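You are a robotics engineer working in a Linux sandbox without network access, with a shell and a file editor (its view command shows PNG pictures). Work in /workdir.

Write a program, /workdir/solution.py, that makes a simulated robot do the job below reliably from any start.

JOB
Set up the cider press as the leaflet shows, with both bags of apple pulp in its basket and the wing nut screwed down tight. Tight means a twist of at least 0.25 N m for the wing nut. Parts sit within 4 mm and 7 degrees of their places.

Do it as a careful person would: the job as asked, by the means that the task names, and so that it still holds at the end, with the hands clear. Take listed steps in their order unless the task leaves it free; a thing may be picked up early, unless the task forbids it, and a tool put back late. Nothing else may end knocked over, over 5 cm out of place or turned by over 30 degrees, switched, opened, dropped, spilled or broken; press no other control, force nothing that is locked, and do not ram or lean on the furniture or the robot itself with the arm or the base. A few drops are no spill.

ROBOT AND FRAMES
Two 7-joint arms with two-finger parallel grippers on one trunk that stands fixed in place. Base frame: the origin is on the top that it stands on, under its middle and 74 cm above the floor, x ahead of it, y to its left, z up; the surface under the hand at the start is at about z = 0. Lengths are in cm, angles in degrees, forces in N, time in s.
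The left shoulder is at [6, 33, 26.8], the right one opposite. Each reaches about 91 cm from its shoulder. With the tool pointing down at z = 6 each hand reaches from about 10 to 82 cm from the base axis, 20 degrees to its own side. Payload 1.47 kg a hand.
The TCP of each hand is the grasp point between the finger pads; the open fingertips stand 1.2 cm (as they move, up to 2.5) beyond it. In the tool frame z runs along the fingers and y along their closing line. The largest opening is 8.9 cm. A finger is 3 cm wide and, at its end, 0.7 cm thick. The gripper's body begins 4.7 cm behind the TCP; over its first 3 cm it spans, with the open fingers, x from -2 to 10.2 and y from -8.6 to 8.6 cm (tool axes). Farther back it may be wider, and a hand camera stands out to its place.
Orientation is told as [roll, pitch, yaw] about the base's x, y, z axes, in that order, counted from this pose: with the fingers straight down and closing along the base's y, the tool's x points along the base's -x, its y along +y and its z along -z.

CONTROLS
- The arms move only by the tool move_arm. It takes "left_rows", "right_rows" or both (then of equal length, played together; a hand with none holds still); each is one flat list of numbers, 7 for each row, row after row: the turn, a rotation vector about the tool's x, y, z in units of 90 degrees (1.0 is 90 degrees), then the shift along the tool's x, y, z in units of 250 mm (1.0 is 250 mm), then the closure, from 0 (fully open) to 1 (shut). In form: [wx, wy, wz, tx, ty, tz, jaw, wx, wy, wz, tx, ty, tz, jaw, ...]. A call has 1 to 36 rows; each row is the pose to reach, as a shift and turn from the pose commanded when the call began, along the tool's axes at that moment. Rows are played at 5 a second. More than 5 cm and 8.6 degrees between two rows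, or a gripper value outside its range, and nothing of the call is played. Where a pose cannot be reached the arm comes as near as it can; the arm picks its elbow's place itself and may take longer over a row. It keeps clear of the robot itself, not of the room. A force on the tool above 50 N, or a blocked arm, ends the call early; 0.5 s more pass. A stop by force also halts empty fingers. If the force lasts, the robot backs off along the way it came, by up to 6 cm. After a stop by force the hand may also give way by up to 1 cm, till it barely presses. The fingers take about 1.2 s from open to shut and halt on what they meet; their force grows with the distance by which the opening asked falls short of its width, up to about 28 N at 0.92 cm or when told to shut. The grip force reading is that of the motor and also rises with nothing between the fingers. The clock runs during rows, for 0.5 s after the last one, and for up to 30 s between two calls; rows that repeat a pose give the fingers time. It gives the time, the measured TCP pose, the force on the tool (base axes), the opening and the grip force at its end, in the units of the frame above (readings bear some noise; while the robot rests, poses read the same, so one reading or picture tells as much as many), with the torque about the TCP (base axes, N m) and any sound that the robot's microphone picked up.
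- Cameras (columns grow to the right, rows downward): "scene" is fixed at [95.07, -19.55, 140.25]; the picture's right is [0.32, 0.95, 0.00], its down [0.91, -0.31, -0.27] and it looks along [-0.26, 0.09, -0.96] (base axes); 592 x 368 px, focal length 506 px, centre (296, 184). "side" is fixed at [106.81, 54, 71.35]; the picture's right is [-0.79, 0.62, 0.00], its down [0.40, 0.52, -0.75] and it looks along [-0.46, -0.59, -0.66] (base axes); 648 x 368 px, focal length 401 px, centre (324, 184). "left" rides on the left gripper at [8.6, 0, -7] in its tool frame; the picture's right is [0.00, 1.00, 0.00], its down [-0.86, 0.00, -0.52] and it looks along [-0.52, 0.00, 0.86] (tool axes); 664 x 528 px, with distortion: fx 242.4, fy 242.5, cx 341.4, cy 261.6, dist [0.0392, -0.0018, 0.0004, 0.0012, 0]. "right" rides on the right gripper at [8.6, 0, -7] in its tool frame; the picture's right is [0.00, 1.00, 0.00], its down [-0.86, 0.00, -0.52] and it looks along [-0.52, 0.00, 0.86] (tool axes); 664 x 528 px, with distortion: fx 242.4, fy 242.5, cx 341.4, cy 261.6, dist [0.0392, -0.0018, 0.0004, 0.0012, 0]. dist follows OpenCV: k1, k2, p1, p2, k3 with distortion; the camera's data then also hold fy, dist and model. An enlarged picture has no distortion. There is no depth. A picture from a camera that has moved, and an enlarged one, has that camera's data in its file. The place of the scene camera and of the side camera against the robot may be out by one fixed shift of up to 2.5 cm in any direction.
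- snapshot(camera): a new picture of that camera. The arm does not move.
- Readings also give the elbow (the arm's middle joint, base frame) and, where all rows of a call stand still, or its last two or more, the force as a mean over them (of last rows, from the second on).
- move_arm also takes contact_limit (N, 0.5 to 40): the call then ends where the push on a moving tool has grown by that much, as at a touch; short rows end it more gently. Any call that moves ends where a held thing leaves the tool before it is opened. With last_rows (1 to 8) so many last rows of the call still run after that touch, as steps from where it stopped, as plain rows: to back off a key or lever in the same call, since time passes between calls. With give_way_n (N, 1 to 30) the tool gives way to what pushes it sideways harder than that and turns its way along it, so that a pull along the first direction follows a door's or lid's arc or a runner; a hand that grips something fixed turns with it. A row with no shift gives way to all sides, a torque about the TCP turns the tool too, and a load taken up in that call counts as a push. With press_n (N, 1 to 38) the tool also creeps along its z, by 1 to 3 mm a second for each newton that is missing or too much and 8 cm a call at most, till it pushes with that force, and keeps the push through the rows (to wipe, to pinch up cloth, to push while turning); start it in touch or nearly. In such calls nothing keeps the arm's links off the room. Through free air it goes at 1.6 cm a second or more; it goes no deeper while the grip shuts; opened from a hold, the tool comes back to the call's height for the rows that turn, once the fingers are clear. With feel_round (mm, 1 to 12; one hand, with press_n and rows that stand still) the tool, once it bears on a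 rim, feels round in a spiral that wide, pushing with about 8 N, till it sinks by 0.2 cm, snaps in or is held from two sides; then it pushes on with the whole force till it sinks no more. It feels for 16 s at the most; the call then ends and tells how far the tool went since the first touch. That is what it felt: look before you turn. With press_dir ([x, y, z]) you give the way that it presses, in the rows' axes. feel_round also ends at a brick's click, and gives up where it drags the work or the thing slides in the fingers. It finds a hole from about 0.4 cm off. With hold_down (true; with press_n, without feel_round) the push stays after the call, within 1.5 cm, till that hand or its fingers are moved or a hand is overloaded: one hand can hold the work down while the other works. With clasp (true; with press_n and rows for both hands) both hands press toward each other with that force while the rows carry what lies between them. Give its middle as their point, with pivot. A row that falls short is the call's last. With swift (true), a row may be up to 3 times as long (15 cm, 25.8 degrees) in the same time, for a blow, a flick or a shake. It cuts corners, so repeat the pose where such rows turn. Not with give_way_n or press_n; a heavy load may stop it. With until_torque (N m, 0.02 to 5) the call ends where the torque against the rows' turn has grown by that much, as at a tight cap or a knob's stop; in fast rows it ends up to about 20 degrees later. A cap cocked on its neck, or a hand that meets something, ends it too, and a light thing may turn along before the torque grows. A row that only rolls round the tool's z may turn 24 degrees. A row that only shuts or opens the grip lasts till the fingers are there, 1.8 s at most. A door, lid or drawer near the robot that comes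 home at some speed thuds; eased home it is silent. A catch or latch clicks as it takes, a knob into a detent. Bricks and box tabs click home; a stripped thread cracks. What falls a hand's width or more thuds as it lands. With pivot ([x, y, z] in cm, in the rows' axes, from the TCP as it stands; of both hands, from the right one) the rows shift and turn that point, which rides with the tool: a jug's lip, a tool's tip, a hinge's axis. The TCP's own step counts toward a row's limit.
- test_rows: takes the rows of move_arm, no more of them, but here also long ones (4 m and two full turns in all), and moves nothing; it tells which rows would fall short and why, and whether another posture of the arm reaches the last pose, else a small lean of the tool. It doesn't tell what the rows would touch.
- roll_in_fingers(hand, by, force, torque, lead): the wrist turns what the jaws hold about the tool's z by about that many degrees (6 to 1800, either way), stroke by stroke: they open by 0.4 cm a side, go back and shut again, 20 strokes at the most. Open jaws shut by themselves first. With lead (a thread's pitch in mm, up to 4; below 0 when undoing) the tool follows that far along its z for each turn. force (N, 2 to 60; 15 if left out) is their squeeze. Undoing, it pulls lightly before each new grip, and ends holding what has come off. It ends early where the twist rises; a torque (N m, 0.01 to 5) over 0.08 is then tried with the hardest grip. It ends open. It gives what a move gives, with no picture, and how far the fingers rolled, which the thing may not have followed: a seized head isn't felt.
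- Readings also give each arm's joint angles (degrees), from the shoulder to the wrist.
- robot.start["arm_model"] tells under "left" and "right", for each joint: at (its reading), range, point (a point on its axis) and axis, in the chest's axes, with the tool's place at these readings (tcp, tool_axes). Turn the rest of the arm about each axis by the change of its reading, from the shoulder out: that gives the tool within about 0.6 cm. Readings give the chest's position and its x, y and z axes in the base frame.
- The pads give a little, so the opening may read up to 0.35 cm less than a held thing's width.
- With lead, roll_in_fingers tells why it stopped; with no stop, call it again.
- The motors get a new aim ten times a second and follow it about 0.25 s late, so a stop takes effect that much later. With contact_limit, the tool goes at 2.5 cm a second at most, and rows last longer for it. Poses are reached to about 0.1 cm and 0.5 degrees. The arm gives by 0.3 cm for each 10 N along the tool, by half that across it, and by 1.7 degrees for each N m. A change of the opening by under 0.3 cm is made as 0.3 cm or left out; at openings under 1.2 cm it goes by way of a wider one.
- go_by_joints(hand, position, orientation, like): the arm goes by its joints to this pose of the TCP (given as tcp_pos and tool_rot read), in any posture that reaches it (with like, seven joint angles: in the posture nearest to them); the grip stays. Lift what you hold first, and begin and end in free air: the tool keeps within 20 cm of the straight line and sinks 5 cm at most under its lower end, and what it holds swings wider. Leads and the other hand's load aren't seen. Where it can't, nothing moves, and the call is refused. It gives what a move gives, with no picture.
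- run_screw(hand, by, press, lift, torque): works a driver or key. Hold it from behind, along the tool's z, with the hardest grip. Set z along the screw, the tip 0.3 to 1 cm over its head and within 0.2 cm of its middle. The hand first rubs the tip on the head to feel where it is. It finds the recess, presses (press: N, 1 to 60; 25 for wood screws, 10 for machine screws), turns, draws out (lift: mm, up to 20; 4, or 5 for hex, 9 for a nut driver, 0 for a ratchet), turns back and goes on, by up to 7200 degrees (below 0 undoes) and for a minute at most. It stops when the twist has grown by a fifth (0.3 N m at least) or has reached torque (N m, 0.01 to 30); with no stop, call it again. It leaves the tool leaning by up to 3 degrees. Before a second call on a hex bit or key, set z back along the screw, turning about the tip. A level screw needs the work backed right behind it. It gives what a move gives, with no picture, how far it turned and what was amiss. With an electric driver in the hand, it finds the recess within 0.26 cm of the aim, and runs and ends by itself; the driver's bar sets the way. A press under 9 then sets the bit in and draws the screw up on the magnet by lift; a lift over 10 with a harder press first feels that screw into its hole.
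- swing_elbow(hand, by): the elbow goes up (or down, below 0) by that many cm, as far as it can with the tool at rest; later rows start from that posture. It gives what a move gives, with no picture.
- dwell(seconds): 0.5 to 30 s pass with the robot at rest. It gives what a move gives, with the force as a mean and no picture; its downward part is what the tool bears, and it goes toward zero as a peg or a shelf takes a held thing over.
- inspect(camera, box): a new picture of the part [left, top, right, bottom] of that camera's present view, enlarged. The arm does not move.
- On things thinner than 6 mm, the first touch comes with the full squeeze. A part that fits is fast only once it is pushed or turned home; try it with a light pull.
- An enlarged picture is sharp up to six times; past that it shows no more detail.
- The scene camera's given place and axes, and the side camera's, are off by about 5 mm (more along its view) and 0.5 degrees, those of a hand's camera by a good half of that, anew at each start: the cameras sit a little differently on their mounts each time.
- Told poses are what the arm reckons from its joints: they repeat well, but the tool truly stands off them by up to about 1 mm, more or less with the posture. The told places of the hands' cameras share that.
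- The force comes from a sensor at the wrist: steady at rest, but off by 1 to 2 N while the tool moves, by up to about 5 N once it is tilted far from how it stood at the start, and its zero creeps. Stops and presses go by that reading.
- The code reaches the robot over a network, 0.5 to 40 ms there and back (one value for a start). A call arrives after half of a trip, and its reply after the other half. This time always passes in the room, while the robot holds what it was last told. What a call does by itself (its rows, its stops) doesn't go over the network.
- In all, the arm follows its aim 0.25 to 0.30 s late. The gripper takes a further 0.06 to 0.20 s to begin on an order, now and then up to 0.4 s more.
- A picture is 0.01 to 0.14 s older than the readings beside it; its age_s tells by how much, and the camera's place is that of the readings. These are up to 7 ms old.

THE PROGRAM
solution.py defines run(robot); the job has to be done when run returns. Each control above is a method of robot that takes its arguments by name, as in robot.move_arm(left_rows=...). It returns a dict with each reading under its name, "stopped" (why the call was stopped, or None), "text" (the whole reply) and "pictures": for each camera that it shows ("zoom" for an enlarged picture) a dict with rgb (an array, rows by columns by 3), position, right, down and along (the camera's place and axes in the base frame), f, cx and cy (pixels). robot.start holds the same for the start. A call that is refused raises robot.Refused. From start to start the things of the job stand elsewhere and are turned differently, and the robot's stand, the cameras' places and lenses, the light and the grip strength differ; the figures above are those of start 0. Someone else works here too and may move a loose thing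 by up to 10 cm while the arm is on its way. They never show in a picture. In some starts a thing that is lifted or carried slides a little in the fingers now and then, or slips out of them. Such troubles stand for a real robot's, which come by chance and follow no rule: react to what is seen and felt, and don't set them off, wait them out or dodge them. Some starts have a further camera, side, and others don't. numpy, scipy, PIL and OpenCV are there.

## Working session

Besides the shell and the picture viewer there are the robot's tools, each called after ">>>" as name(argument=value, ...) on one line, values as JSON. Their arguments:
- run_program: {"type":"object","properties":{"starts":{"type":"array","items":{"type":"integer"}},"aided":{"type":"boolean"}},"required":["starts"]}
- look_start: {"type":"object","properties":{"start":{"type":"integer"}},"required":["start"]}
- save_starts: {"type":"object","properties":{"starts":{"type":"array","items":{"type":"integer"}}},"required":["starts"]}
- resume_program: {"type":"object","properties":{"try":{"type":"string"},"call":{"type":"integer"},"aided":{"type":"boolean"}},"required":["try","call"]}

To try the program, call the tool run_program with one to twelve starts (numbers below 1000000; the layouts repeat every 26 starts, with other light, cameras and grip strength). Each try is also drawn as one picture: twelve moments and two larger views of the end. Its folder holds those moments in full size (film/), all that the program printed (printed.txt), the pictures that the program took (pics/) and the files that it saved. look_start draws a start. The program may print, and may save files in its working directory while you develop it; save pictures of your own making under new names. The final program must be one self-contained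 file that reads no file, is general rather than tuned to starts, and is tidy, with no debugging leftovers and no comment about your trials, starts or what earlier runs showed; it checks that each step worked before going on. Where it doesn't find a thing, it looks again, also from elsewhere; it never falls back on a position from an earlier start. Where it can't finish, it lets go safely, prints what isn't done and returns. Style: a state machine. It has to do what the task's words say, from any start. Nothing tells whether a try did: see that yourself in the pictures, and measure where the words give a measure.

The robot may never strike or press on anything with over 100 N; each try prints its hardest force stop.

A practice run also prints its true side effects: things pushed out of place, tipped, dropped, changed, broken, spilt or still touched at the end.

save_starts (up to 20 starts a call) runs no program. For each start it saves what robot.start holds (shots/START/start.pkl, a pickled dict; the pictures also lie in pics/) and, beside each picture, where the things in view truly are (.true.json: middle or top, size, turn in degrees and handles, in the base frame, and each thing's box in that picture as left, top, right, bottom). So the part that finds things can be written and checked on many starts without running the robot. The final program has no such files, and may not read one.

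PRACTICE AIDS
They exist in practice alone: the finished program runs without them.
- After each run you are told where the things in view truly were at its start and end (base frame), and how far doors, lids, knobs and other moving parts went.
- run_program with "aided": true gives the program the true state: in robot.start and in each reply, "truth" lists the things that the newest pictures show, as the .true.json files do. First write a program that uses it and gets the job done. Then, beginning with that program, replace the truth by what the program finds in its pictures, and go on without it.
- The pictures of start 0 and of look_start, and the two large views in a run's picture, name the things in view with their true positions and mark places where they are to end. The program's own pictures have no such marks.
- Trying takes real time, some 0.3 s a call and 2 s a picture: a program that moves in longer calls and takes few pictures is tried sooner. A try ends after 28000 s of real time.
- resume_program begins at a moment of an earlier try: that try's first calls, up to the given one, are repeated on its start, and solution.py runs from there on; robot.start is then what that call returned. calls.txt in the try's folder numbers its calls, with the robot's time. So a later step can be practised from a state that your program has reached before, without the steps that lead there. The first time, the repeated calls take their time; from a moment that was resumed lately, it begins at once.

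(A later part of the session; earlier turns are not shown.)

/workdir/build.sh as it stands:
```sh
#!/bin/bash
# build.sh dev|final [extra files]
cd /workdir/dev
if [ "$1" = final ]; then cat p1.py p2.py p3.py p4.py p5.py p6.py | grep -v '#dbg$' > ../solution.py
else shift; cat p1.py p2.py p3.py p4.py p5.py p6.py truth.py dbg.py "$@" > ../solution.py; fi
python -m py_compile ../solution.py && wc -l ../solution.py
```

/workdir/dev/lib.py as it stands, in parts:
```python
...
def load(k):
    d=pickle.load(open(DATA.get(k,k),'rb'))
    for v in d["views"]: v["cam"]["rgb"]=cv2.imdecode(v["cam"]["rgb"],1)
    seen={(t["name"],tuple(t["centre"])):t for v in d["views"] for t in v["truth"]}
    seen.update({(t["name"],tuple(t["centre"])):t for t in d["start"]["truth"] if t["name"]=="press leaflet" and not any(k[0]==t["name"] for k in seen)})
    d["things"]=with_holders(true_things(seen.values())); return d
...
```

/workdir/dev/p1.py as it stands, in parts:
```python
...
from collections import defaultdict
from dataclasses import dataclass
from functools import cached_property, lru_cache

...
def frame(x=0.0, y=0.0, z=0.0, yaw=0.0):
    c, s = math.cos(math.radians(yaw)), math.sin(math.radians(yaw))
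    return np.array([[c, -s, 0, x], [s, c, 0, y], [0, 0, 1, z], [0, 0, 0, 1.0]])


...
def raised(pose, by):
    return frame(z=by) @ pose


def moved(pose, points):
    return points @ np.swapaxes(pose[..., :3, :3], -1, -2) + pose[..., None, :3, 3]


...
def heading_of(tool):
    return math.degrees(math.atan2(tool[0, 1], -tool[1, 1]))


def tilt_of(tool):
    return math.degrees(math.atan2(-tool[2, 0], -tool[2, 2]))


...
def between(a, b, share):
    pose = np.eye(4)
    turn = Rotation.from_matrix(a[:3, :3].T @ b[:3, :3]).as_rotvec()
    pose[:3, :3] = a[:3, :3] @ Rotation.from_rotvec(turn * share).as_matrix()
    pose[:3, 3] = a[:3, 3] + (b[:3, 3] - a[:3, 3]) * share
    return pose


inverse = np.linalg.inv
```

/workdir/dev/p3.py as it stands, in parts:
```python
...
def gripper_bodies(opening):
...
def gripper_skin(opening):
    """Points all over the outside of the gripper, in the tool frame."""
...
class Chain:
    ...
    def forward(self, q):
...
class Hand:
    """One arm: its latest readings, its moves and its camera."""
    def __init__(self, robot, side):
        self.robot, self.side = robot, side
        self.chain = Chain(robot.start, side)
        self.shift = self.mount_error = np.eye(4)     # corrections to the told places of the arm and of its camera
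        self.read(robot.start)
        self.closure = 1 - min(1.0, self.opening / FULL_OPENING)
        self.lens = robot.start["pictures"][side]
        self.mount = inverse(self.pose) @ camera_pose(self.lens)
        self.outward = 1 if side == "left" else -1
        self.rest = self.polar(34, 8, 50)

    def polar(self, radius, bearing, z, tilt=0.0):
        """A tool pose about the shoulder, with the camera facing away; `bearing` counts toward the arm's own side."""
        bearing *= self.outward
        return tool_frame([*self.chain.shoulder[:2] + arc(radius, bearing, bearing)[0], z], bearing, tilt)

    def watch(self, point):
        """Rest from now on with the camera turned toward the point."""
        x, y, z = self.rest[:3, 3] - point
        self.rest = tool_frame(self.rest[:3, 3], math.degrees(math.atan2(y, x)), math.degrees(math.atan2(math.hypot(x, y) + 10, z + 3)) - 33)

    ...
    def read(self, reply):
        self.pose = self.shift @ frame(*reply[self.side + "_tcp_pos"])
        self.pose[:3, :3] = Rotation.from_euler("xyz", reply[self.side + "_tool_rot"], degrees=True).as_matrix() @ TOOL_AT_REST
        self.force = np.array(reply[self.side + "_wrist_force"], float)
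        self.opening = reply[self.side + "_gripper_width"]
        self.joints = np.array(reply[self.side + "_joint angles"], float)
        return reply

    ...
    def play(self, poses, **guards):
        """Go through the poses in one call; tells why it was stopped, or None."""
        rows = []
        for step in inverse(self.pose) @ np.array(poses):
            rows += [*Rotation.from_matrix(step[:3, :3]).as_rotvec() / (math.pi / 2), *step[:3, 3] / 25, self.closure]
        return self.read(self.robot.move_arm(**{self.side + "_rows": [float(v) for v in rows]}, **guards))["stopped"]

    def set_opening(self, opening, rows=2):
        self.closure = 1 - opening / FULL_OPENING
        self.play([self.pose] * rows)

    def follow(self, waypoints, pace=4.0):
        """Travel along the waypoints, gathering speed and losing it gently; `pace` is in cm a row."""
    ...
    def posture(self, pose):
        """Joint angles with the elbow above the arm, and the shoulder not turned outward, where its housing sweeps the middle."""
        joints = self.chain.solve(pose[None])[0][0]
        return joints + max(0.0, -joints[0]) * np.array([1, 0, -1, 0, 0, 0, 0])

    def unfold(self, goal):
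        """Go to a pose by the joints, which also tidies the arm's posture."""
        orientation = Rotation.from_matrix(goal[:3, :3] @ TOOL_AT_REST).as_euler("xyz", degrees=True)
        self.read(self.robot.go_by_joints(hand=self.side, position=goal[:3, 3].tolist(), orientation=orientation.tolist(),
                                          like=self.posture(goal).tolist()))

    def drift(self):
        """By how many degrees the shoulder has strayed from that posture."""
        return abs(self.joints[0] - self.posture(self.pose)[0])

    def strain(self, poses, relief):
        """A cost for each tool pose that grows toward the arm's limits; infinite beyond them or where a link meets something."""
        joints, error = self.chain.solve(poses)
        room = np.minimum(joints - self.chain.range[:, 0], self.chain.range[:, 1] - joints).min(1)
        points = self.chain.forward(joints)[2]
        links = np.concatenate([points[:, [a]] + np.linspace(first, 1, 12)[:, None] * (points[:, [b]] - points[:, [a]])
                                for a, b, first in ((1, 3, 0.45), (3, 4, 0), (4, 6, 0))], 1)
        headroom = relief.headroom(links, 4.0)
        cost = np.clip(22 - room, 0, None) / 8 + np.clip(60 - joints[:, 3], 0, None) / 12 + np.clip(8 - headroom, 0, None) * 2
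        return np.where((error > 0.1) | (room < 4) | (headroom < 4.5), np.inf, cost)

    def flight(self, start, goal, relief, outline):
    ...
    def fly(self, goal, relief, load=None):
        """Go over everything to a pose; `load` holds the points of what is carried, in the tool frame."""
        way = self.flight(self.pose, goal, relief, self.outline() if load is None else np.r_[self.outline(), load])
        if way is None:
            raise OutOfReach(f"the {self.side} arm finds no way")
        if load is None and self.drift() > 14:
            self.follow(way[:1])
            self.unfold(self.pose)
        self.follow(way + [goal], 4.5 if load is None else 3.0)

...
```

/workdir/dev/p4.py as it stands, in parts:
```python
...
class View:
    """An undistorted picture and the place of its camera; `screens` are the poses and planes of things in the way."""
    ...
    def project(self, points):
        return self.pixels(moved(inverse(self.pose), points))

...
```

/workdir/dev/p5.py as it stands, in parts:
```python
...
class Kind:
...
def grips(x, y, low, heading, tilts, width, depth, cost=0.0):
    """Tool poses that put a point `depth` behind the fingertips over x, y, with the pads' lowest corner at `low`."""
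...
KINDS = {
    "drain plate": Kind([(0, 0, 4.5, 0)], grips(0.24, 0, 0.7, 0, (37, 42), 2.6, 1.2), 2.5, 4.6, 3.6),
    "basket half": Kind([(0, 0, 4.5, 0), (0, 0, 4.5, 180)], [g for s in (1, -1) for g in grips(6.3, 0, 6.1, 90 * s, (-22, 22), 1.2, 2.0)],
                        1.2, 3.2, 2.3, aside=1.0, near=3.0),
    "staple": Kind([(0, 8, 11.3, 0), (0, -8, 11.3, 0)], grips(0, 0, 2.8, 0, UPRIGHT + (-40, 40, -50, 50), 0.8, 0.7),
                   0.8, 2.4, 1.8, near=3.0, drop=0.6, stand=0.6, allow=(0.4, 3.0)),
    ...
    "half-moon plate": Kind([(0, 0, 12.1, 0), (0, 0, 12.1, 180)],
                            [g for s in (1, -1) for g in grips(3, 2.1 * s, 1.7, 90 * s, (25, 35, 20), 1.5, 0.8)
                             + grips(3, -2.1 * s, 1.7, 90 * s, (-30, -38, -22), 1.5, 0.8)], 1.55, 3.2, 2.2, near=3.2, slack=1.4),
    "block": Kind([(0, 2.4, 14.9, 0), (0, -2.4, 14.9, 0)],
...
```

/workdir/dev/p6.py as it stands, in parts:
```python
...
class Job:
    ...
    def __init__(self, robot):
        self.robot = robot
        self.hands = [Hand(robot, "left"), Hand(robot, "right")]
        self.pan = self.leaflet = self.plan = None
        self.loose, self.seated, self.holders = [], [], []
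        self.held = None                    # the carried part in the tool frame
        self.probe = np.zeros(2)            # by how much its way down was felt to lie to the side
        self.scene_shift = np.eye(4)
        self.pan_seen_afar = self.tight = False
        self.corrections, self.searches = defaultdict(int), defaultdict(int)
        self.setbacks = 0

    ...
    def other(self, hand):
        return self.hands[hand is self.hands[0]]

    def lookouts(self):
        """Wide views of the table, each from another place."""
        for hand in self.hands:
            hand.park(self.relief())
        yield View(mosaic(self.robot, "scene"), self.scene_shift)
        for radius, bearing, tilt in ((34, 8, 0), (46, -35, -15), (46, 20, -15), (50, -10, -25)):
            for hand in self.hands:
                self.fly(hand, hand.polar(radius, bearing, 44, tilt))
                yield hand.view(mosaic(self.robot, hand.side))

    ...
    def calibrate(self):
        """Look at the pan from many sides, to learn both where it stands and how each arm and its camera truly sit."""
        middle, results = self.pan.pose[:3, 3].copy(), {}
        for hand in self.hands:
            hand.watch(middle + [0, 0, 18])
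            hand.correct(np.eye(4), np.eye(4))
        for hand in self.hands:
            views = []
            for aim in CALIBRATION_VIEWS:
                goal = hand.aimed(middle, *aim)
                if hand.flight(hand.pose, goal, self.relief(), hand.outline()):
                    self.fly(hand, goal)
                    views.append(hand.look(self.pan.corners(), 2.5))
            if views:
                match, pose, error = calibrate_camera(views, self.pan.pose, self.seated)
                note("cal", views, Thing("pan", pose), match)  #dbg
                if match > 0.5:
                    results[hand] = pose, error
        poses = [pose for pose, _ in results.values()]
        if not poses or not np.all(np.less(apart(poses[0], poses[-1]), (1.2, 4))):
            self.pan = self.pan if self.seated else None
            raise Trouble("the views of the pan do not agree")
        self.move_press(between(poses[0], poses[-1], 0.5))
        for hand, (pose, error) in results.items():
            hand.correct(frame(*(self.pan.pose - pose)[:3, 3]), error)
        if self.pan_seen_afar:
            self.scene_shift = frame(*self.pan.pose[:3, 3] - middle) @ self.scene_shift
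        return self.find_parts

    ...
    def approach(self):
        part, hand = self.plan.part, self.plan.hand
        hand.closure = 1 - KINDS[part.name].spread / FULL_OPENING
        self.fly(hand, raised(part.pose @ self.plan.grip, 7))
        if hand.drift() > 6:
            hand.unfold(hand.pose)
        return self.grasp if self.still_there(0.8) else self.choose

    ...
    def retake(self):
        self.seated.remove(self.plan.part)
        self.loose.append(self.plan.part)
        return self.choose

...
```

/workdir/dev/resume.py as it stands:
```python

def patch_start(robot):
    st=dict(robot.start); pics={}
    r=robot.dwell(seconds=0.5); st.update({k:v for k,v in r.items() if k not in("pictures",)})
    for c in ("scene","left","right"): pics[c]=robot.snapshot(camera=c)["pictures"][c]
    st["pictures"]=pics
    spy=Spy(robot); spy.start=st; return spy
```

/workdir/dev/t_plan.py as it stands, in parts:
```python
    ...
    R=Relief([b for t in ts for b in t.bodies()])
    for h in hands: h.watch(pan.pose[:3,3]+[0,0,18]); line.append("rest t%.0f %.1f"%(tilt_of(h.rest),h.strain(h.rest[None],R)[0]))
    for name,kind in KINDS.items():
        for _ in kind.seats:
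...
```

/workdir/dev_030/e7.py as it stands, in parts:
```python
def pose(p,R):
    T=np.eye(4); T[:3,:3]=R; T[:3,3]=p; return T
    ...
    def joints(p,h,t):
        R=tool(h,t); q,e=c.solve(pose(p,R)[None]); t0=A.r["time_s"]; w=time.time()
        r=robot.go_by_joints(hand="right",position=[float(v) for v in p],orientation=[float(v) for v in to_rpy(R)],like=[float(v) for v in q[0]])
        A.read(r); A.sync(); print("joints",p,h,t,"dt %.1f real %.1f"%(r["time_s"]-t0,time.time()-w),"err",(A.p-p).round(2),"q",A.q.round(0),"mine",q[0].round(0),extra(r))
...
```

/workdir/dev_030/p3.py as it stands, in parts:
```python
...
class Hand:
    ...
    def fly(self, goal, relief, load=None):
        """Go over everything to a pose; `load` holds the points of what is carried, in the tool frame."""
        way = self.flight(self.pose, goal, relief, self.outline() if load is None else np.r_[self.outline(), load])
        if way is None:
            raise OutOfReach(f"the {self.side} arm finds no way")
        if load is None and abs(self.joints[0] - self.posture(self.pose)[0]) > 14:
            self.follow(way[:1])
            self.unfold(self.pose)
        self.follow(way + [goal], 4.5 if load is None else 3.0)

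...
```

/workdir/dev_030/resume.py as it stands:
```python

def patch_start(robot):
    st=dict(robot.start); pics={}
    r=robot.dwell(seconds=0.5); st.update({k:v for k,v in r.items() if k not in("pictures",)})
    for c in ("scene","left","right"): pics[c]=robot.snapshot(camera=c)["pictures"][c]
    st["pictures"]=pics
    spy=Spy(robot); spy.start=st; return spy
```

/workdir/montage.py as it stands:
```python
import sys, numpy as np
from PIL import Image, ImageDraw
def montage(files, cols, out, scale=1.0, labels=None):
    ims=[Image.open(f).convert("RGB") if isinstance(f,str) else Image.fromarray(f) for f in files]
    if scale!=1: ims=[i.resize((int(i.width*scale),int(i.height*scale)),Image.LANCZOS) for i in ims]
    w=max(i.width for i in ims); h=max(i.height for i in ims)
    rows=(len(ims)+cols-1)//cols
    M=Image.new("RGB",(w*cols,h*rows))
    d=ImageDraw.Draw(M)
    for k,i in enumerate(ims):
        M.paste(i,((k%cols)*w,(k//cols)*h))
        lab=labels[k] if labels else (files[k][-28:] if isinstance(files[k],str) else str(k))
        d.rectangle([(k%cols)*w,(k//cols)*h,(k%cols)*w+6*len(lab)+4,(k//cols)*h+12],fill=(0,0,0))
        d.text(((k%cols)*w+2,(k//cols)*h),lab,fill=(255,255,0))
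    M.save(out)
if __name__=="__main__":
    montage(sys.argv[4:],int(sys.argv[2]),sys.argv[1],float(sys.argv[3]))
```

```bash
cd /workdir && grep -h -A1 "half-moon plate m" runs/034_*/dbg.txt | grep "lower -0.5" | sed 's/  */ /g'; grep -h "weight" runs/034_start8[12]/dbg.txt | sed 's/  */ /g'; grep -h "twist\|rolled\|None" runs/034_*/dbg.txt | cut -c1-200
```

```text
 lower -0.5 [0. 0.] True left 0.03 [-1.5 -0.3 1.7]
 lower -0.5 [0. 0.] True left 0.14 [-0.3 1.2 1.3]
 lower -0.5 [0. 0.] True left 0.07 [-0.6 1.9 2. ]
 lower -0.5 [0. 0.] True left 0.16 [ 0.2 0.9 -0.3]
 lower -0.5 [0. 0.] False left -0.11 [0.3 2.1 4.1]
 lower -0.5 [0. 0.] True left 0.07 [-0.4 0.5 0.6]
 lower -0.5 [0. 0.] True left 2.54 [-0.7 0.3 -0.2]
 lower -0.5 [0.17 0. ] True left 2.55 [-0.4 0.5 -0.4]
 lower -0.5 [0. 0.17] True left 0.14 [-0.5 0.8 0.6]
 lower -0.5 [0. 0.] True left 0.03 [-0.2 -0.9 -0.6]
 lower -0.5 [0. 0.] True left 0.13 [ 0. -0.7 0. ]
 lower -0.5 [0. 0.] True left 0.20 [0.3 0.9 0. ]
 lower -0.5 [0. 0.] True left -0.03 [0.6 1.2 0.1]
 lower -0.5 [0. 0.] True left 0.07 [-0.5 1.5 0.4]
 lower -0.5 [0. 0.] True left 0.02 [0.1 0.9 1.4]
 weight drain plate [-0.1 0. 1.9]
 weight basket half [-0.1 0.1 2.1]
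 weight basket half [-0.2 0.1 1.9]
 weight staple [ 0.1 -0.2 0.7]
 weight staple [-0.1 -0.1 0.4]
 weight bag [0.2 0.1 2.8]
 weight bag [-0.2 -0.1 2.6]
 weight half-moon plate [ 0. -0.1 0.7]
 weight half-moon plate [-0.1 -0.2 0.9]
 weight block [-0.1 0.1 0.8]
 weight block [0. 0.3 0.6]
 weight thrust plate [0.1 0. 3.2]
 weight washer [0. 0.2 0.5]
 weight wing nut [0. 0.1 1.8]
 weight drain plate [0. 0.1 1.6]
 weight basket half [0. 0. 1.9]
 weight basket half [-0.4 0.2 1.9]
 weight staple [0.1 0.2 0.4]
 weight staple [0.1 0. 0.4]
 weight bag [-0.3 0. 2.8]
 weight bag [0. 0. 2.5]
 weight half-moon plate [ 0. -0.3 0.7]
 weight half-moon plate [-0.1 0.3 0.6]
 weight block [-0.5 0.5 0.4]
 weight block [ 0. -0.2 0.8]
 weight thrust plate [ 0.1 -0.2 3. ]
 weight washer [0.3 0. 0.2]
 weight wing nut [-0.2 0.1 2.2]
      None 1130.0 [-0.15  0.02 -0.57] [ 0.1  0.3 -0.7]
      None 900.0 [-0.14  0.04 -0.97] [-0.1  0.7 -0.6]
      the twist at the wrist rose to the torque asked for 185.0 [-0.14  0.03 -1.09] [-0.3  0.2 -0.3]
      None 1100.0 [ 0.19 -0.06 -0.55] [-0.3  1.2  0.2]
      None 900.0 [ 0.37 -0.09 -1.01] [0.2 0.8 0.4]
      the twist at the wrist rose to the torque asked for 182.0 [ 0.23 -0.07 -1.14] [0.1 1.  0.5]
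      None 1150.0 [ 0.02 -0.18 -0.42] [ 0.1  0.2 -0.3]
      None 880.0 [-0.01 -0.13 -0.87] [ 0.1 -0.3 -0.2]
      the twist at the wrist rose to the torque asked for 133.0 [ 0.08 -0.14 -0.96] [-0.2  0.1 -0.4]
      None 1150.0 [-0.07 -0.09 -0.54] [ 0.1 -0.1 -0.6]
      None 880.0 [-0.07 -0.13 -0.85] [ 0.   0.3 -0.6]
      the twist at the wrist rose to the torque asked for 133.0 [ 0.05 -0.04 -0.99] [ 0.1 -0.1 -0.5]
      None 1120.0 [-0.06 -0.14 -0.53] [0.4 0.5 0.3]
      None 900.0 [-0.08 -0.12 -0.85] [0.7 0.6 0. ]
      the twist at the wrist rose to the torque asked for 182.0 [-0.01 -0.17 -0.98] [0.6 0.3 0.2]
      None 1110.0 [ 0.01 -0.16 -0.54] [-0.1  1.   0.5]
      None 900.0 [-0.06 -0.15 -0.91] [-0.2  0.9 -0.2]
      the twist at the wrist rose to the torque asked for 204.0 [-0.04 -0.18 -1.03] [0.1 0.8 0.5]
```

```bash
cd /workdir && cat > dev/xc.py <<'E'

def run(robot):
    robot=patch_start(robot); L,R=Hand(robot,"left"),Hand(robot,"right")
    print("R",R.pose[:3,3],heading_of(R.pose),tilt_of(R.pose),R.joints); print("L",L.pose[:3,3],L.joints)
    for h in (L,R): print(h.chain.forward(h.joints[None])[2][0])
    def test(goal):
        rows=[]
        for k in range(1,9):
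            step=inverse(R.pose)@between(R.pose,goal,k/8); rows+=[*Rotation.from_matrix(step[:3,:3]).as_rotvec()/(math.pi/2),*step[:3,3]/25,0.5]
        print(robot.test_rows(right_rows=[float(v) for v in rows])["text"][:600])
    goal=raised(frame(16.89,21.22,0.44,225)@KINDS["half-moon plate"].grips[3][1],7); print("goal",goal[:3,3],heading_of(goal),tilt_of(goal))
    test(goal); test(raised(R.pose,15)); test(frame(15,0,0)@R.pose); test(frame(0,-15,0)@R.pose); test(frame(-8,0,0)@R.pose); test(frame(0,8,0)@R.pose)
    for c in ("scene",): robot.snapshot(camera=c)
E
./build.sh dev resume.py xc.py
```

```text
1793 ../solution.py
```

>>> resume_program(try="034_start89", call=405)

```text
start 89: the program ran to its end; ended at 681 s after 11 calls; force stops 0; side effects: none; picture: runs/035_start89/film.png
truly, at the start (base frame, cm): press pan middle [46.3, -0.4, 11.1], turned 135.0 degrees; drain plate middle [55.9, -21.2, 1.6], turned 128.0 degrees; basket half middle [64.7, -34.3, 5.4], turned 128.0 degrees; lock staple middle [83.8, -24.4, 2.7], turned 128.0 degrees; apple pulp bag middle [26.6, 8.2, 3.9], turned 135.0 degrees; half-moon plate middle [14.9, 19.1, 1.8], turned 135.0 degrees; press block middle [70.5, -13.9, 1.7], turned 128.0 degrees; basket half middle [73.0, -27.9, 5.4], turned 128.0 degrees; lock staple middle [79.6, -18.9, 2.7], turned 128.0 degrees; apple pulp bag middle [33.3, 14.9, 3.9], turned 135.0 degrees; half-moon plate middle [21.3, 25.5, 1.8], turned 135.0 degrees; press block middle [66.8, -9.1, 1.7], turned 128.0 degrees; thrust plate middle [43.7, 20.0, 1.4], turned 100.0 degrees; brass washer middle [35.6, 27.8, 1.4], turned 135.0 degrees; wing nut middle [28.3, 34.6, 2.0], turned 135.0 degrees; pulp tray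 middle [28.0, 21.5, 0.6], turned 135.0 degrees
truly, at the end (base frame, cm): press pan middle [46.3, -0.4, 11.1], turned 135.0 degrees; drain plate middle [46.1, -0.8, 5.7], turned 166.0 degrees; basket half middle [43.4, -3.3, 9.5], turned 134.0 degrees; lock staple middle [40.3, 4.9, 13.4], turned 134.0 degrees; apple pulp bag middle [43.9, -2.7, 8.6], turned 134.0 degrees; half-moon plate middle [14.9, 19.1, 1.8], turned 135.0 degrees; press block middle [70.4, -13.9, 1.7], turned 127.0 degrees; basket half middle [48.5, 1.8, 9.5], turned -46.0 degrees; lock staple middle [51.5, -6.5, 13.4], turned 136.0 degrees; apple pulp bag middle [48.0, 1.3, 8.6], turned -45.0 degrees; half-moon plate middle [21.3, 25.5, 1.8], turned 135.0 degrees; press block middle [66.8, -9.1, 1.7], turned 127.0 degrees; thrust plate middle [43.7, 20.0, 1.4], turned 100.0 degrees; brass washer middle [35.6, 27.8, 1.4], turned 135.0 degrees; wing nut middle [28.3, 34.6, 2.0], turned 135.0 degrees; pulp tray middle [28.0, 21.5, 0.6], turned 135.0 degrees
R [21.08 17.1  17.46] -26.390798392722573 -27.00014120064213 [ 50.9  24.5  38.8 100.5 -40.4  77.4 130.4]
L [39.78 37.71 49.88] [  9.2 -18.7 -24.1  91.1  14.6 107.4  89.3]
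[[ 5.99 32.99 26.82]
 [ 5.99 32.99 26.82]
 [-3.29 34.49 54.58]
 [ 1.54 35.88 56.11]
 [30.89 45.35 72.9 ]
 [30.89 45.35 72.9 ]
 [38.93 43.07 63.85]]
[[  5.99 -33.01  26.82]
 [  5.99 -33.01  26.82]
 [ 13.65 -23.58  53.49]
 [ 13.46 -18.62  51.79]
 [ 12.44  15.    41.7 ]
 [ 12.44  15.    41.7 ]
 [ 15.01  20.15  30.81]]
goal [12.68 21.18 12.05] -45.000000000000014 -29.999999999999996
right hand would fall short: row 1, 2, 3, 4, 5, 6, 7, 8 (row 1: the arm would meet the other arm; short by 1.4 cm and 2.0 degrees; no clear posture reaches the last pose from here)
every row is in reach
every row is in reach
every row is in reach
right hand would fall short: row 1, 2, 3, 4, 5, 6, 7, 8 (row 1: the arm would meet the other arm; short by 1.0 cm and 0.0 degrees; no clear posture reaches the last pose from here; it does with the tool turned by [24.0, -12.0, 14.0] degrees about the base axes)
right hand would fall short: row 1, 2, 3, 4, 5, 6, 7, 8 (row 1: the arm would meet the other arm; short by 1.0 cm and 0.0 degrees; no clear posture reaches the last pose from here; it does with the tool turned by [7.0, 13.0, 0.0] degrees about the base axes)
```

```bash
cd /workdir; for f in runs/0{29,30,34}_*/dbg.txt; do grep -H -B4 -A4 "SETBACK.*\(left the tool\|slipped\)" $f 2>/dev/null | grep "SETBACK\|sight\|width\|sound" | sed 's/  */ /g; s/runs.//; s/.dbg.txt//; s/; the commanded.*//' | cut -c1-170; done
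```

```text
030_start58- sight staple with hol m 0.92 | moved -0.03 -0.02 -0.00 y -0.0 t 0.0 | err -0.05 0.01 -0.01 y -0.1 tilt 0/0
030_start58- width 0.81
030_start58: SETBACK grasp the right arm was stopped: stopped in row 4 (right hand): the held thing left the tool
030_start58- sight staple with hol m 0.75 | moved -0.02 -0.07 -0.00 y 0.2 t 0.0 | err 0.02 -0.05 -0.01 y 0.0 tilt 0/0
030_start58- sight washer with hol m 0.86 | moved 0.06 0.05 0.02 y 0.0 t 0.0 | err 0.15 0.23 0.04 y 0.0 tilt 0/0
030_start58- width 3.27
030_start58: SETBACK carry the left arm was stopped: stopped in row 7 (left hand): the held thing left the tool
030_start58- sight washer with hol m 0.26 | moved 0.21 -0.14 0.00 y 0.0 t 0.0 | err -8.23 -2.60 0.84 y 0.0 tilt 180/0
030_start59- sight half-moon plate m 0.84 | moved 0.01 0.07 -0.09 y -0.1 t 0.6 | err -0.08 -0.18 -0.25 y -0.2 tilt 0/1
030_start59- width 1.6
030_start59: SETBACK grasp the left arm was stopped: stopped in row 5 (left hand): the held thing left the tool
030_start59- sight half-moon plate m 0.75 | moved -0.33 0.32 0.00 y 0.9 t 1.1 | err -0.31 0.09 -0.25 y -0.3 tilt 0/1
030_start59- sight block m 0.93 | moved -0.04 -0.01 0.01 y 0.1 t 0.2 | err 0.31 0.20 -0.14 y -0.2 tilt 0/4
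030_start59- width 2.6
030_start59: SETBACK carry the right arm was stopped: stopped in row 7 (right hand): the held thing left the tool
030_start59- sight block m 0.17 | moved -1.40 2.21 -0.15 y -0.1 t 0.1 | err -1.19 -3.58 -0.12 y -0.3 tilt 0/4
030_start59- sight block m 0.92 | moved 0.14 0.04 0.07 y -0.0 t 0.4 | err 0.11 -0.03 -0.34 y -0.1 tilt 0/0
030_start59- width 2.6
030_start59: SETBACK carry the right arm was stopped: stopped in row 5 (right hand): the held thing left the tool
030_start59- sight block m 0.80 | moved -0.98 0.24 -0.20 y -4.8 t 0.7 | err -0.03 -0.54 -0.54 y 0.2 tilt 0/1
030_start64- sight block m 0.95 | moved -0.02 -0.03 0.04 y 0.1 t 0.2 | err 0.03 -0.05 0.01 y -0.7 tilt 0/0
030_start64- width 2.6
030_start64: SETBACK grasp the right arm was stopped: stopped in row 5 (right hand): the held thing left the tool
030_start64- sight block m 0.83 | moved -0.19 0.06 -0.04 y 16.6 t 0.4 | err 0.03 -0.02 -0.03 y -0.1 tilt 0/0
030_start64- sight wing nut m 0.72 | moved 0.03 -0.05 0.05 y -0.3 t 0.3 | err -0.08 -0.18 0.04 y 0.1 tilt 0/0
030_start64- width 3.19
030_start64: SETBACK grasp the left arm was stopped: stopped in row 5 (left hand): the held thing left the tool
030_start64- sight wing nut m 0.83 | moved -0.05 0.24 -0.03 y -0.1 t 0.4 | err -0.12 0.26 0.01 y -0.1 tilt 0/0
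030_start80- sight staple with hol m 0.79 | moved -0.01 -0.02 -0.00 y 0.2 t 0.0 | err 0.02 0.00 -0.01 y 0.3 tilt 0/0
030_start80- width 0.81
030_start80: SETBACK carry the right arm was stopped: stopped in row 1 (right hand): the held thing left the tool
030_start80- sight staple with hol m 0.21 | moved -0.01 0.12 0.00 y 1.0 t 0.0 | err -0.50 -2.71 0.70 y 1.2 tilt 126/0
034_start104- width 1.59
034_start104: SETBACK carry the left arm was stopped: stopped in row 5 (left hand): the held thing left the tool
034_start104- sight half-moon plate m 0.09 | moved -1.32 -0.78 0.04 y-12.3 t 0.5 | err 2.39 1.26 0.03 y 4.1 tilt 146/1
034_start90- sight staple with hol m 0.91 | moved -0.01 -0.01 -0.01 y -0.0 t 0.0 | err 0.08 0.13 -0.01 y 0.3 tilt 0/0
034_start90- width 0.8
034_start90: SETBACK grasp the right arm was stopped: stopped in row 4 (right hand): the held thing left the tool
034_start90- sight staple with hol m 0.67 | moved 0.02 0.02 -0.00 y -0.4 t 0.0 | err 0.11 0.25 -0.01 y 0.9 tilt 0/0
```

```bash
cd /workdir && python - <<'E'
exec(open('/workdir/dev/lib.py').read())
L=pickle.load(open('runs/034_start104/log.pkl','rb'))
for e in L[-12:]:
    print(e['tag'],e['name'],e['time'],[ (t['centre'],t['size'],t['yaw'],t['tilt']) for t in e['truth'] if 'moon' in t['name']])
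print([t for t in L[-1]['truth'] if 'moon' in t['name']][0])
E
ls runs/034_start104/pics | tail -5; grep -n "SETBACK" -B8 -A8 runs/034_start104/dbg.txt | sed 's/  */ /g' | cut -c1-150
```

```text
sight half-moon plate 861.4 [([48.3, 35.1, 2.0], [11.5, 5.6, 2.8], 73.0, 146), ([57.2, 31.8, 1.8], [11.5, 5.6, 2.8], -79.0, 0)]
sight half-moon plate 929.3 [([48.3, 35.1, 2.0], [11.5, 5.6, 2.8], 73.0, 146), ([57.2, 31.8, 1.8], [11.5, 5.6, 2.8], -79.0, 0)]
sight half-moon plate 965.0 [([48.3, 35.1, 2.0], [11.5, 5.6, 2.8], 73.0, 146), ([57.2, 31.8, 1.8], [11.5, 5.6, 2.8], -79.0, 0)]
sight half-moon plate 1149.1 [([48.3, 35.1, 2.0], [11.5, 5.6, 2.8], 73.0, 146), ([57.2, 31.8, 1.8], [11.5, 5.6, 2.8], -79.0, 0)]
sight half-moon plate 1240.4 [([48.3, 35.1, 2.0], [11.5, 5.6, 2.8], 73.0, 146), ([57.2, 31.8, 1.8], [11.5, 5.6, 2.8], -79.0, 0)]
sight half-moon plate 1297.5 [([48.3, 35.1, 2.0], [11.5, 5.6, 2.8], 73.0, 146), ([57.2, 31.8, 1.8], [11.5, 5.6, 2.8], -79.0, 0)]
sight half-moon plate 1301.6 [([48.3, 35.1, 2.0], [11.5, 5.6, 2.8], 73.0, 146), ([57.2, 31.8, 1.8], [11.5, 5.6, 2.8], -79.0, 0)]
press pan 1310.9 [([48.3, 35.1, 2.0], [11.5, 5.6, 2.8], 73.0, 146), ([50.2, -3.1, 25.6], [11.5, 5.6, 2.8], 92.0, 0)]
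load half-moon plate 1310.9 [([48.3, 35.1, 2.0], [11.5, 5.6, 2.8], 73.0, 146), ([50.2, -3.1, 25.6], [11.5, 5.6, 2.8], 92.0, 0), ([50.2, -3.2, 25.6], [11.5, 5.6, 2.8], 92.0, 0)]
load half-moon plate 1318.1 [([48.3, 35.1, 2.0], [11.5, 5.6, 2.8], 73.0, 146), ([50.2, -3.4, 16.3], [11.5, 5.6, 2.8], 92.0, 2), ([50.2, -3.4, 16.4], [11.5, 5.6, 2.8], 92.0, 2)]
press pan 1331.4 [([48.3, 35.1, 2.0], [11.5, 5.6, 2.8], 73.0, 146), ([50.2, -3.4, 13.5], [11.5, 5.6, 2.8], 92.0, 0)]
verify half-moon plate 1331.4 [([48.3, 35.1, 2.0], [11.5, 5.6, 2.8], 73.0, 146), ([50.2, -3.4, 13.5], [11.5, 5.6, 2.8], 92.0, 0)]
{'name': 'half-moon plate', 'centre': [48.3, 35.1, 2.0], 'size': [11.5, 5.6, 2.8], 'yaw': 73.0, 'tilt': 146, 'foot_top_z': [-0.8, 4.7]}
841_zoom.png
842_zoom.json
842_zoom.png
850_zoom.json
850_zoom.png
294-[616 s, call 366, cpu 131] approach
295- sight half-moon plate m 0.88 | moved -0.02 0.06 0.06 y -0.1 t 0.2 | err -0.06 0.02 0.18 y -0.2 tilt 0/0
296-[633 s, call 370, cpu 131] grasp
297- sight half-moon plate m 0.87 | moved -0.03 0.02 0.02 y -0.3 t 0.1 | err -0.08 0.03 0.19 y -0.6 tilt 0/0
298- width 1.59
299- weight half-moon plate [0.6 0.6 0.8]
300-[641 s, call 376, cpu 132] carry
301- ! move_arm stopped in row 5 (left hand): the held thing left the tool; the commanded pose is now the 
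302: SETBACK carry the left arm was stopped: stopped in row 5 (left hand): the held thing left the tool; the commanded pose is now the measured one
303-[643 s, call 377, cpu 132] recover
304- sight half-moon plate m 0.09 | moved -1.32 -0.78 0.04 y-12.3 t 0.5 | err 2.39 1.26 0.03 y 4.1 tilt 146/1
305- press pan m 0.67 | moved 0.00 0.02 0.00 y -0.3 t 0.0 | err 0.15 0.05 0.00 y 0.2 tilt 0/0
306- half basket half m 0.64 | moved 0.10 -0.00 0.00 y -1.3 t 0.0 | err 0.02 0.06 0.00 y -0.2 tilt 0/0 | TRUE -0.06 -0.11 0.00 y -1.0 tilt 0
307- half basket half m 0.63 | moved 0.05 -0.10 0.00 y -0.9 t 0.0 | err 0.23 -0.06 0.00 y 0.3 tilt 0/0 | TRUE -0.04 0.01 0.00 y -1.0 tilt 0
308-[655 s, call 382, cpu 133] verify
309- press pan m 0.72 | moved -0.03 -0.01 0.00 y 0.2 t 0.0 | err 0.11 0.04 0.00 y 0.3 tilt 0/0
310- half basket half m 0.56 | moved 0.11 -0.06 0.00 y -1.1 t 0.0 | err 0.06 0.01 0.00 y 0.2 tilt 0/0 | TRUE -0.06 -0.11 0.00 y -1.0 tilt 0
```

```bash
cd /workdir
cp -r dev dev_034 && python - <<'E'
def edit(p, pairs):
    s=open(p).read()
    for a,b in pairs:
        assert s.count(a)==1,(p,a,s.count(a)); s=s.replace(a,b)
    open(p,'w').write(s)
edit('dev/p3.py',[
('''        self.rest = self.polar(34, 8, 50)
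''','''        self.rest = self.polar(34, 8, 50)
        self.neighbour = None                         # points along the other arm when that is at rest
'''),
('''    def drift(self):
        """By how many degrees the shoulder has strayed from that posture."""
        return abs(self.joints[0] - self.posture(self.pose)[0])
''','''    def tidy(self, leeway):
        """Go back to that posture if the shoulder has strayed from it by more degrees than `leeway`, and there is room."""
        if abs(self.joints[0] - self.posture(self.pose)[0]) > leeway:
            with suppress(self.robot.Refused):
                self.unfold(self.pose)

    def skeleton(self):
        """Points along the resting arm, from its foot to its fingers."""
        corners = [self.chain.shoulder * [1, 1, 0], *self.chain.forward(self.posture(self.rest)[None])[2][0, [1, 3, 4, 6]], self.rest[:3, 3]]
        return np.concatenate([np.linspace(a, b, 7) for a, b in zip(corners, corners[1:])])
'''),
('''        cost = np.clip(22 - room, 0, None) / 8 + np.clip(60 - joints[:, 3], 0, None) / 12 + np.clip(8 - headroom, 0, None) * 2
        return np.where((error > 0.1) | (room < 4) | (headroom < 4.5), np.inf, cost)
''','''        links = np.concatenate([links[:, 1::2], moved(poses, np.array([[0, 0, -16], [0, 0, -8], [0, 0, 0]]))], 1)
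        gap = np.linalg.norm(links[:, :, None] - self.neighbour, axis=3).min((1, 2))
        cost = sum(np.clip(wanted - given, 0, None) * price
                   for wanted, given, price in ((22, room, 1 / 8), (60, joints[:, 3], 1 / 12), (8, headroom, 2), (21, gap, 1)))
        return np.where((error > 0.1) | (room < 4) | (headroom < 4.5) | (gap < 16.5), np.inf, cost)
'''),
('''        if load is None and self.drift() > 14:
            self.follow(way[:1])
            self.unfold(self.pose)
''','''        if load is None and abs(self.joints[0] - self.posture(self.pose)[0]) > 14:
            self.follow(way[:1])
            self.tidy(0)
'''),
])
edit('dev/p1.py',[("from dataclasses import dataclass\n","from contextlib import suppress\nfrom dataclasses import dataclass, replace\n")])
edit('dev/p5.py',[
('''[g for s in (1, -1) for g in grips(3, 2.1 * s, 1.7, 90 * s, (25, 35, 20), 1.5, 0.8)
                             + grips(3, -2.1 * s, 1.7, 90 * s, (-30, -38, -22), 1.5, 0.8)], 1.55, 3.2, 2.2,''',
'''[g for s in (1, -1) for g in grips(3, 1.7 * s, 1.8, 90 * s, (28, 35), 1.5, 0.8)
                             + grips(3, -1.7 * s, 1.8, 90 * s, (-32, -38), 1.5, 0.8)], 1.55, 3.2, 2.05,'''),
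])
edit('dev/p6.py',[
('''        if hand.drift() > 6:
            hand.unfold(hand.pose)
''','''        hand.tidy(6)
'''),
('''        self.pan = self.leaflet = self.plan = None
''','''        for hand in self.hands:
            hand.neighbour = self.other(hand).skeleton()
        self.pan = self.leaflet = self.plan = None
'''),
('''            hand.watch(middle + [0, 0, 18])
''','''            hand.watch(middle + [0, 0, 18])
            self.other(hand).neighbour = hand.skeleton()
'''),
])
edit('dev/t_plan.py',[("    for name,kind in KINDS.items():","    hands[0].neighbour=hands[1].skeleton(); hands[1].neighbour=hands[0].skeleton()\n    for name,kind in KINDS.items():"),
('''line.append("rest t%.0f %.1f"%(tilt_of(h.rest),h.strain(h.rest[None],R)[0]))''','pass')])
E
cat > /tmp/m.py <<'E'
exec(open('/workdir/dev/lib.py').read())
k=KINDS["half-moon plate"]
for c,g in k.grips[:4]:
    p=moved(g,np.concatenate([b.reshape(-1,3) for b in gripper_bodies(2.05)])); 
    sk=moved(g,gripper_skin(2.05)); 
    dense=[]
    for b in gripper_bodies(2.05):
        s=np.linspace(0,1,25); G=np.stack(np.meshgrid(s,s,s),-1).reshape(-1,3); w=np.stack([1-G,G],2); dense.append(np.einsum("na,nb,nc,abcd->nd",w[:,0],w[:,1],w[:,2],b))
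    sk=moved(g,np.concatenate(dense)); r=np.hypot(sk[:,0],sk[:,1])
    print(round(tilt_of(g)),"wall %.2f"%(5.97-r[sk[:,2]<2.45].max()),"spindle %.2f"%(r[sk[:,2]<10.3].min()-0.7))
E
python /tmp/m.py; (python dev/t_plan.py 11 0 > /tmp/p1.txt &) ; python dev/t_plan.py 4 9; sleep 3; cat /tmp/p1.txt
```

```text
28 wall 0.39 spindle 0.51
35 wall 0.45 spindle 0.57
-32 wall 0.43 spindle 0.54
-38 wall 0.48 spindle 0.58
4 21s dra r3.1 | bas r6.9 | bas l9.2 | sta r3.4 | sta r8.5 | bag l2.9 | bag l3.3 | hal l4.2 | hal l4.4 | blo l6.0 | blo l5.8 | thr l3.7 | was l7.0 | win l2.8
9 19s dra r2.8 | bas r7.5 | bas r7.9 | sta r3.5 | sta r3.5 | bag l2.8 | bag r4.5 | hal l4.0 | hal l5.4 | blo r5.9 | blo r4.9 | thr l4.8 | was l6.9 | win l3.6
11 20s dra r3.1 | bas r7.8 | bas r9.1 | sta r8.9 | sta r12.3 | bag l2.7 | bag r4.2 | hal r6.4 | hal r8.1 | blo r6.1 | blo r8.0 | thr l2.7 | was l5.8 | win l4.0
0 19s dra r2.6 | bas r6.9 | bas r8.2 | sta r3.3 | sta r3.3 | bag l3.0 | bag l4.0 | hal l4.0 | hal l4.6 | blo r5.8 | blo r7.9 | thr l3.5 | was l6.9 | win l2.7
```

```bash
cd /workdir && ls shots/5/pics shots/9/pics; python montage.py v/l59.png 2 1.0 shots/5/pics/000_scene.png shots/9/pics/000_scene.png shots/5/pics/000_left.png shots/9/pics/000_right.png; python - <<'E'
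import json
for i in (5,9):
    seen={}
    import glob
    for f in glob.glob(f'/workdir/shots/{i}/pics/*.true.json'):
        for t in json.load(open(f))['things']: seen[(t['name'],tuple(t['centre']))]=t
    for t in seen.values(): print(i,t['name'],t['centre'],t['size'],t['yaw'],t['tilt'])
E
```

```text
shots/5/pics:
000_left.json
000_left.png
000_left.true.json
000_right.json
000_right.png
000_right.true.json
000_scene.json
000_scene.png
000_scene.true.json
000_side.json
000_side.png
000_side.true.json

shots/9/pics:
000_left.json
000_left.png
000_left.true.json
000_right.json
000_right.png
000_right.true.json
000_scene.json
000_scene.png
000_scene.true.json
000_side.json
000_side.png
000_side.true.json
5 press pan [54.0, 0.4, 11.1] [18.2, 20.6, 22.6] 137.0 0
5 drain plate [62.5, -21.3, 1.6] [11.7, 11.7, 2.4] 147.0 0
5 basket half [64.1, -45.0, 5.0] [17.5, 6.8, 10.0] 171.0 0
5 lock staple [89.9, -15.0, 2.7] [0.8, 3.6, 4.2] 147.0 0
5 apple pulp bag [33.0, 6.7, 3.9] [11.2, 5.3, 7.0] 133.0 0
5 half-moon plate [21.3, 17.7, 1.8] [11.5, 5.6, 2.8] 136.0 0
5 press block [73.7, -9.5, 1.7] [2.6, 9.2, 2.6] 147.0 0
5 basket half [80.9, -21.9, 5.4] [17.5, 6.8, 10.0] 147.0 0
5 lock staple [84.0, -11.2, 2.7] [0.8, 3.6, 4.2] 147.0 0
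5 apple pulp bag [39.8, 13.6, 3.9] [11.2, 5.3, 7.0] 136.0 0
5 half-moon plate [27.6, 24.1, 1.8] [11.5, 5.6, 2.8] 136.0 0
5 press block [68.7, -6.2, 1.7] [2.6, 9.2, 2.6] 147.0 0
5 thrust plate [48.4, 20.2, 1.4] [8.0, 8.0, 2.0] 136.0 0
5 brass washer [41.9, 26.5, 1.4] [3.4, 3.4, 0.4] 136.0 0
5 wing nut [34.6, 33.3, 2.0] [10.8, 3.2, 3.2] 136.0 0
5 press leaflet [48.7, -18.6, 10.1] [42.0, 19.3, 26.5] 149.0 112
9 press pan [52.4, -14.2, 11.1] [18.2, 20.6, 22.6] 90.0 0
9 drain plate [45.9, -33.0, 1.6] [11.7, 11.7, 2.4] 88.0 0
9 basket half [38.3, -54.9, 5.5] [17.5, 6.8, 10.0] -27.0 0
9 lock staple [65.5, -53.1, 2.7] [0.8, 3.6, 4.2] 88.0 0
9 apple pulp bag [43.0, 6.3, 3.9] [11.2, 5.3, 7.0] 89.0 0
9 half-moon plate [42.6, 22.3, 1.8] [11.5, 5.6, 2.8] 89.0 0
9 press block [61.8, -36.5, 1.7] [2.6, 9.2, 2.6] 88.0 0
9 basket half [54.9, -49.0, 5.4] [17.5, 6.8, 10.0] 88.0 0
9 lock staple [65.7, -46.1, 2.7] [0.8, 3.6, 4.2] 88.0 0
9 apple pulp bag [52.5, 6.2, 3.9] [11.2, 5.3, 7.0] 89.0 0
9 half-moon plate [51.6, 22.2, 1.8] [11.5, 5.6, 2.8] 89.0 0
9 press block [62.0, -30.5, 1.7] [2.6, 9.2, 2.6] 88.0 0
9 thrust plate [63.2, 4.6, 1.4] [8.0, 8.0, 2.0] 89.0 0
9 brass washer [63.3, 13.6, 1.4] [3.4, 3.4, 0.4] 89.0 0
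9 wing nut [63.1, 23.6, 2.0] [10.8, 3.2, 3.2] 89.0 0
9 pulp tray [53.5, 14.7, 0.6] [33.0, 32.0, 1.2] 89.0 0
```

View /workdir/v/l59.png

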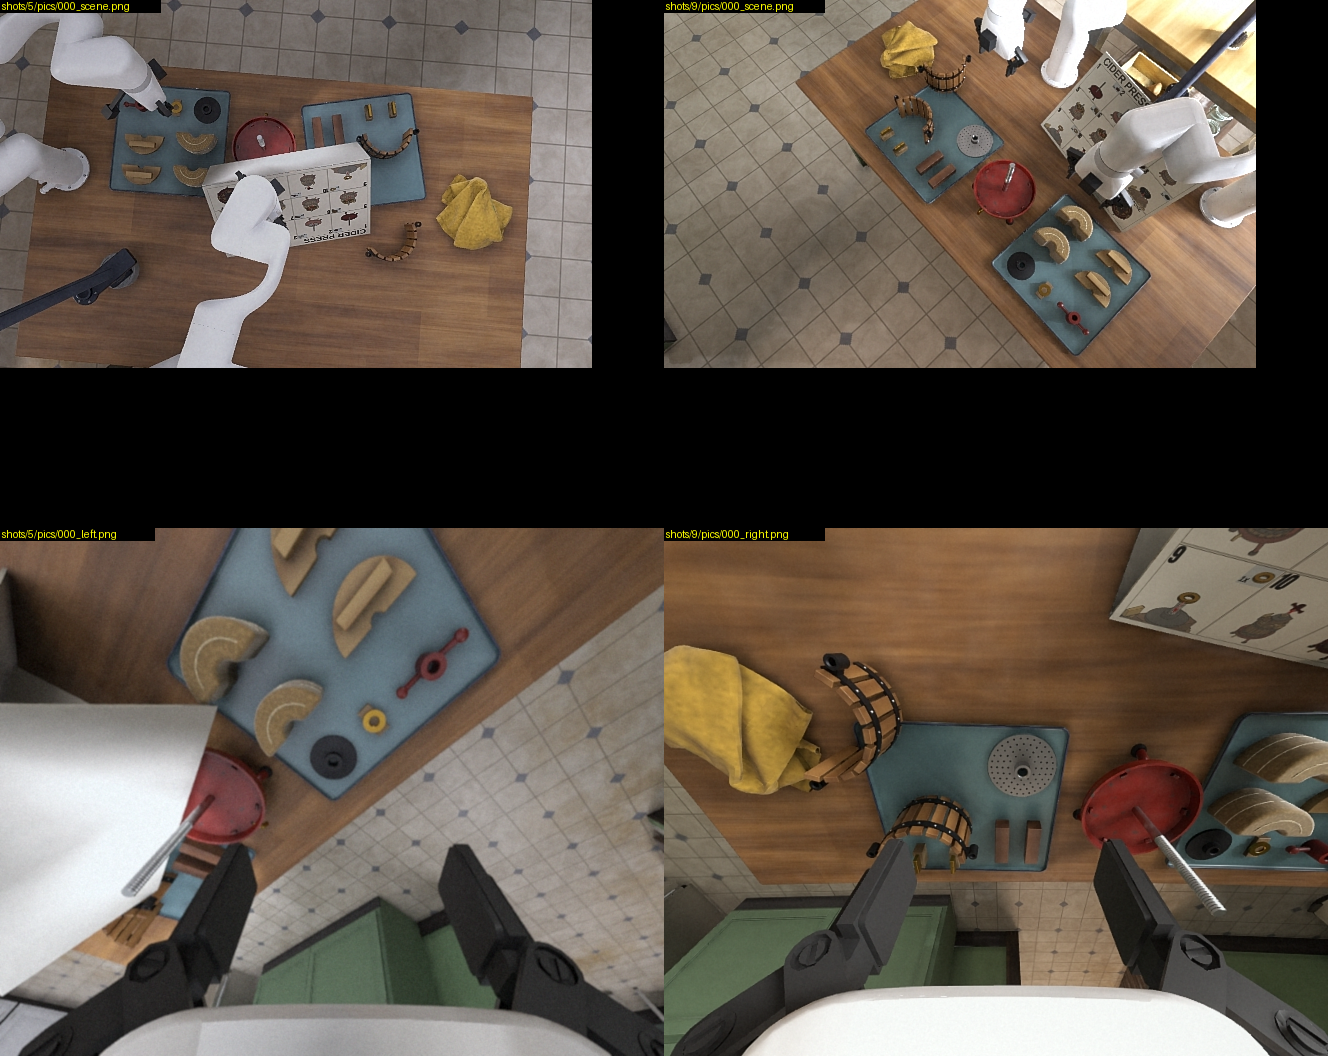

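```bash
cd /workdir && grep -n "call 1[2-5]" runs/030_start61/dbg.txt | head -20; sed -n 132,146p runs/030_start61/calls.txt; cat > dev/xc.py <<'E'

def run(robot):
    robot=patch_start(robot); L,R=Hand(robot,"left"),Hand(robot,"right")
    print("R",R.pose[:3,3],heading_of(R.pose),tilt_of(R.pose),R.opening,R.force)
    def tr(tag):
        r=robot.dwell(seconds=0.5); R.read(r)
        t=robot.snapshot(camera="scene")["truth"]
        print(tag,R.pose[:3,3],"F",R.force,"T",r["right_wrist_torque"],[(x["name"][:7],x["centre"],x["yaw"],x["tilt"]) for x in t if "tray" in x["name"] or ("basket" in x["name"] and x["centre"][1]<-35) or ("staple" in x["name"] and x["centre"][1]<-50)])
    tr("start")
    robot.inspect(camera="right",box=[150,50,500,400])
    s=robot.start["pictures"]["scene"]; V=View(s); u=V.project(np.array([[39,-53,2.0]]))[0].astype(int); robot.inspect(camera="scene",box=[int(u[0]-55),int(u[1]-38),int(u[0]+55),int(u[1]+30)])
    R.set_opening(0,1); tr("closed")
    for k in range(8):
        R.play([raised(R.pose,0.25),raised(R.pose,0.5)]); tr("up %d"%k)
    robot.inspect(camera="right",box=[150,50,500,400]); robot.inspect(camera="scene",box=[int(u[0]-55),int(u[1]-38),int(u[0]+55),int(u[1]+30)])
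E
./build.sh dev resume.py xc.py
```

```text
5:[10 s, call 14, cpu 3] calibrate
60:[194 s, call 125, cpu 60] verify
65:[199 s, call 131, cpu 61] choose
67:[199 s, call 131, cpu 61] approach
69:[203 s, call 133, cpu 62] grasp
72:[212 s, call 140, cpu 62] carry
75:[217 s, call 142, cpu 62] recover
77:[222 s, call 143, cpu 62] recover
81:[241 s, call 153, cpu 64] find_parts
82:[241 s, call 153, cpu 64] choose
84:[241 s, call 153, cpu 64] approach
86:[245 s, call 155, cpu 64] grasp
132 202.9 s move_arm
133 202.9 s inspect
134 204.2 s move_arm
135 204.9 s move_arm
136 205.7 s move_arm
137 208.7 s move_arm
138 208.7 s inspect
139 210.3 s move_arm
140 211.7 s move_arm
141 216.6 s move_arm
142 216.6 s inspect
143 221.6 s move_arm
144 222.5 s move_arm
145 226.8 s move_arm
146 228.2 s move_arm
1809 ../solution.py
```

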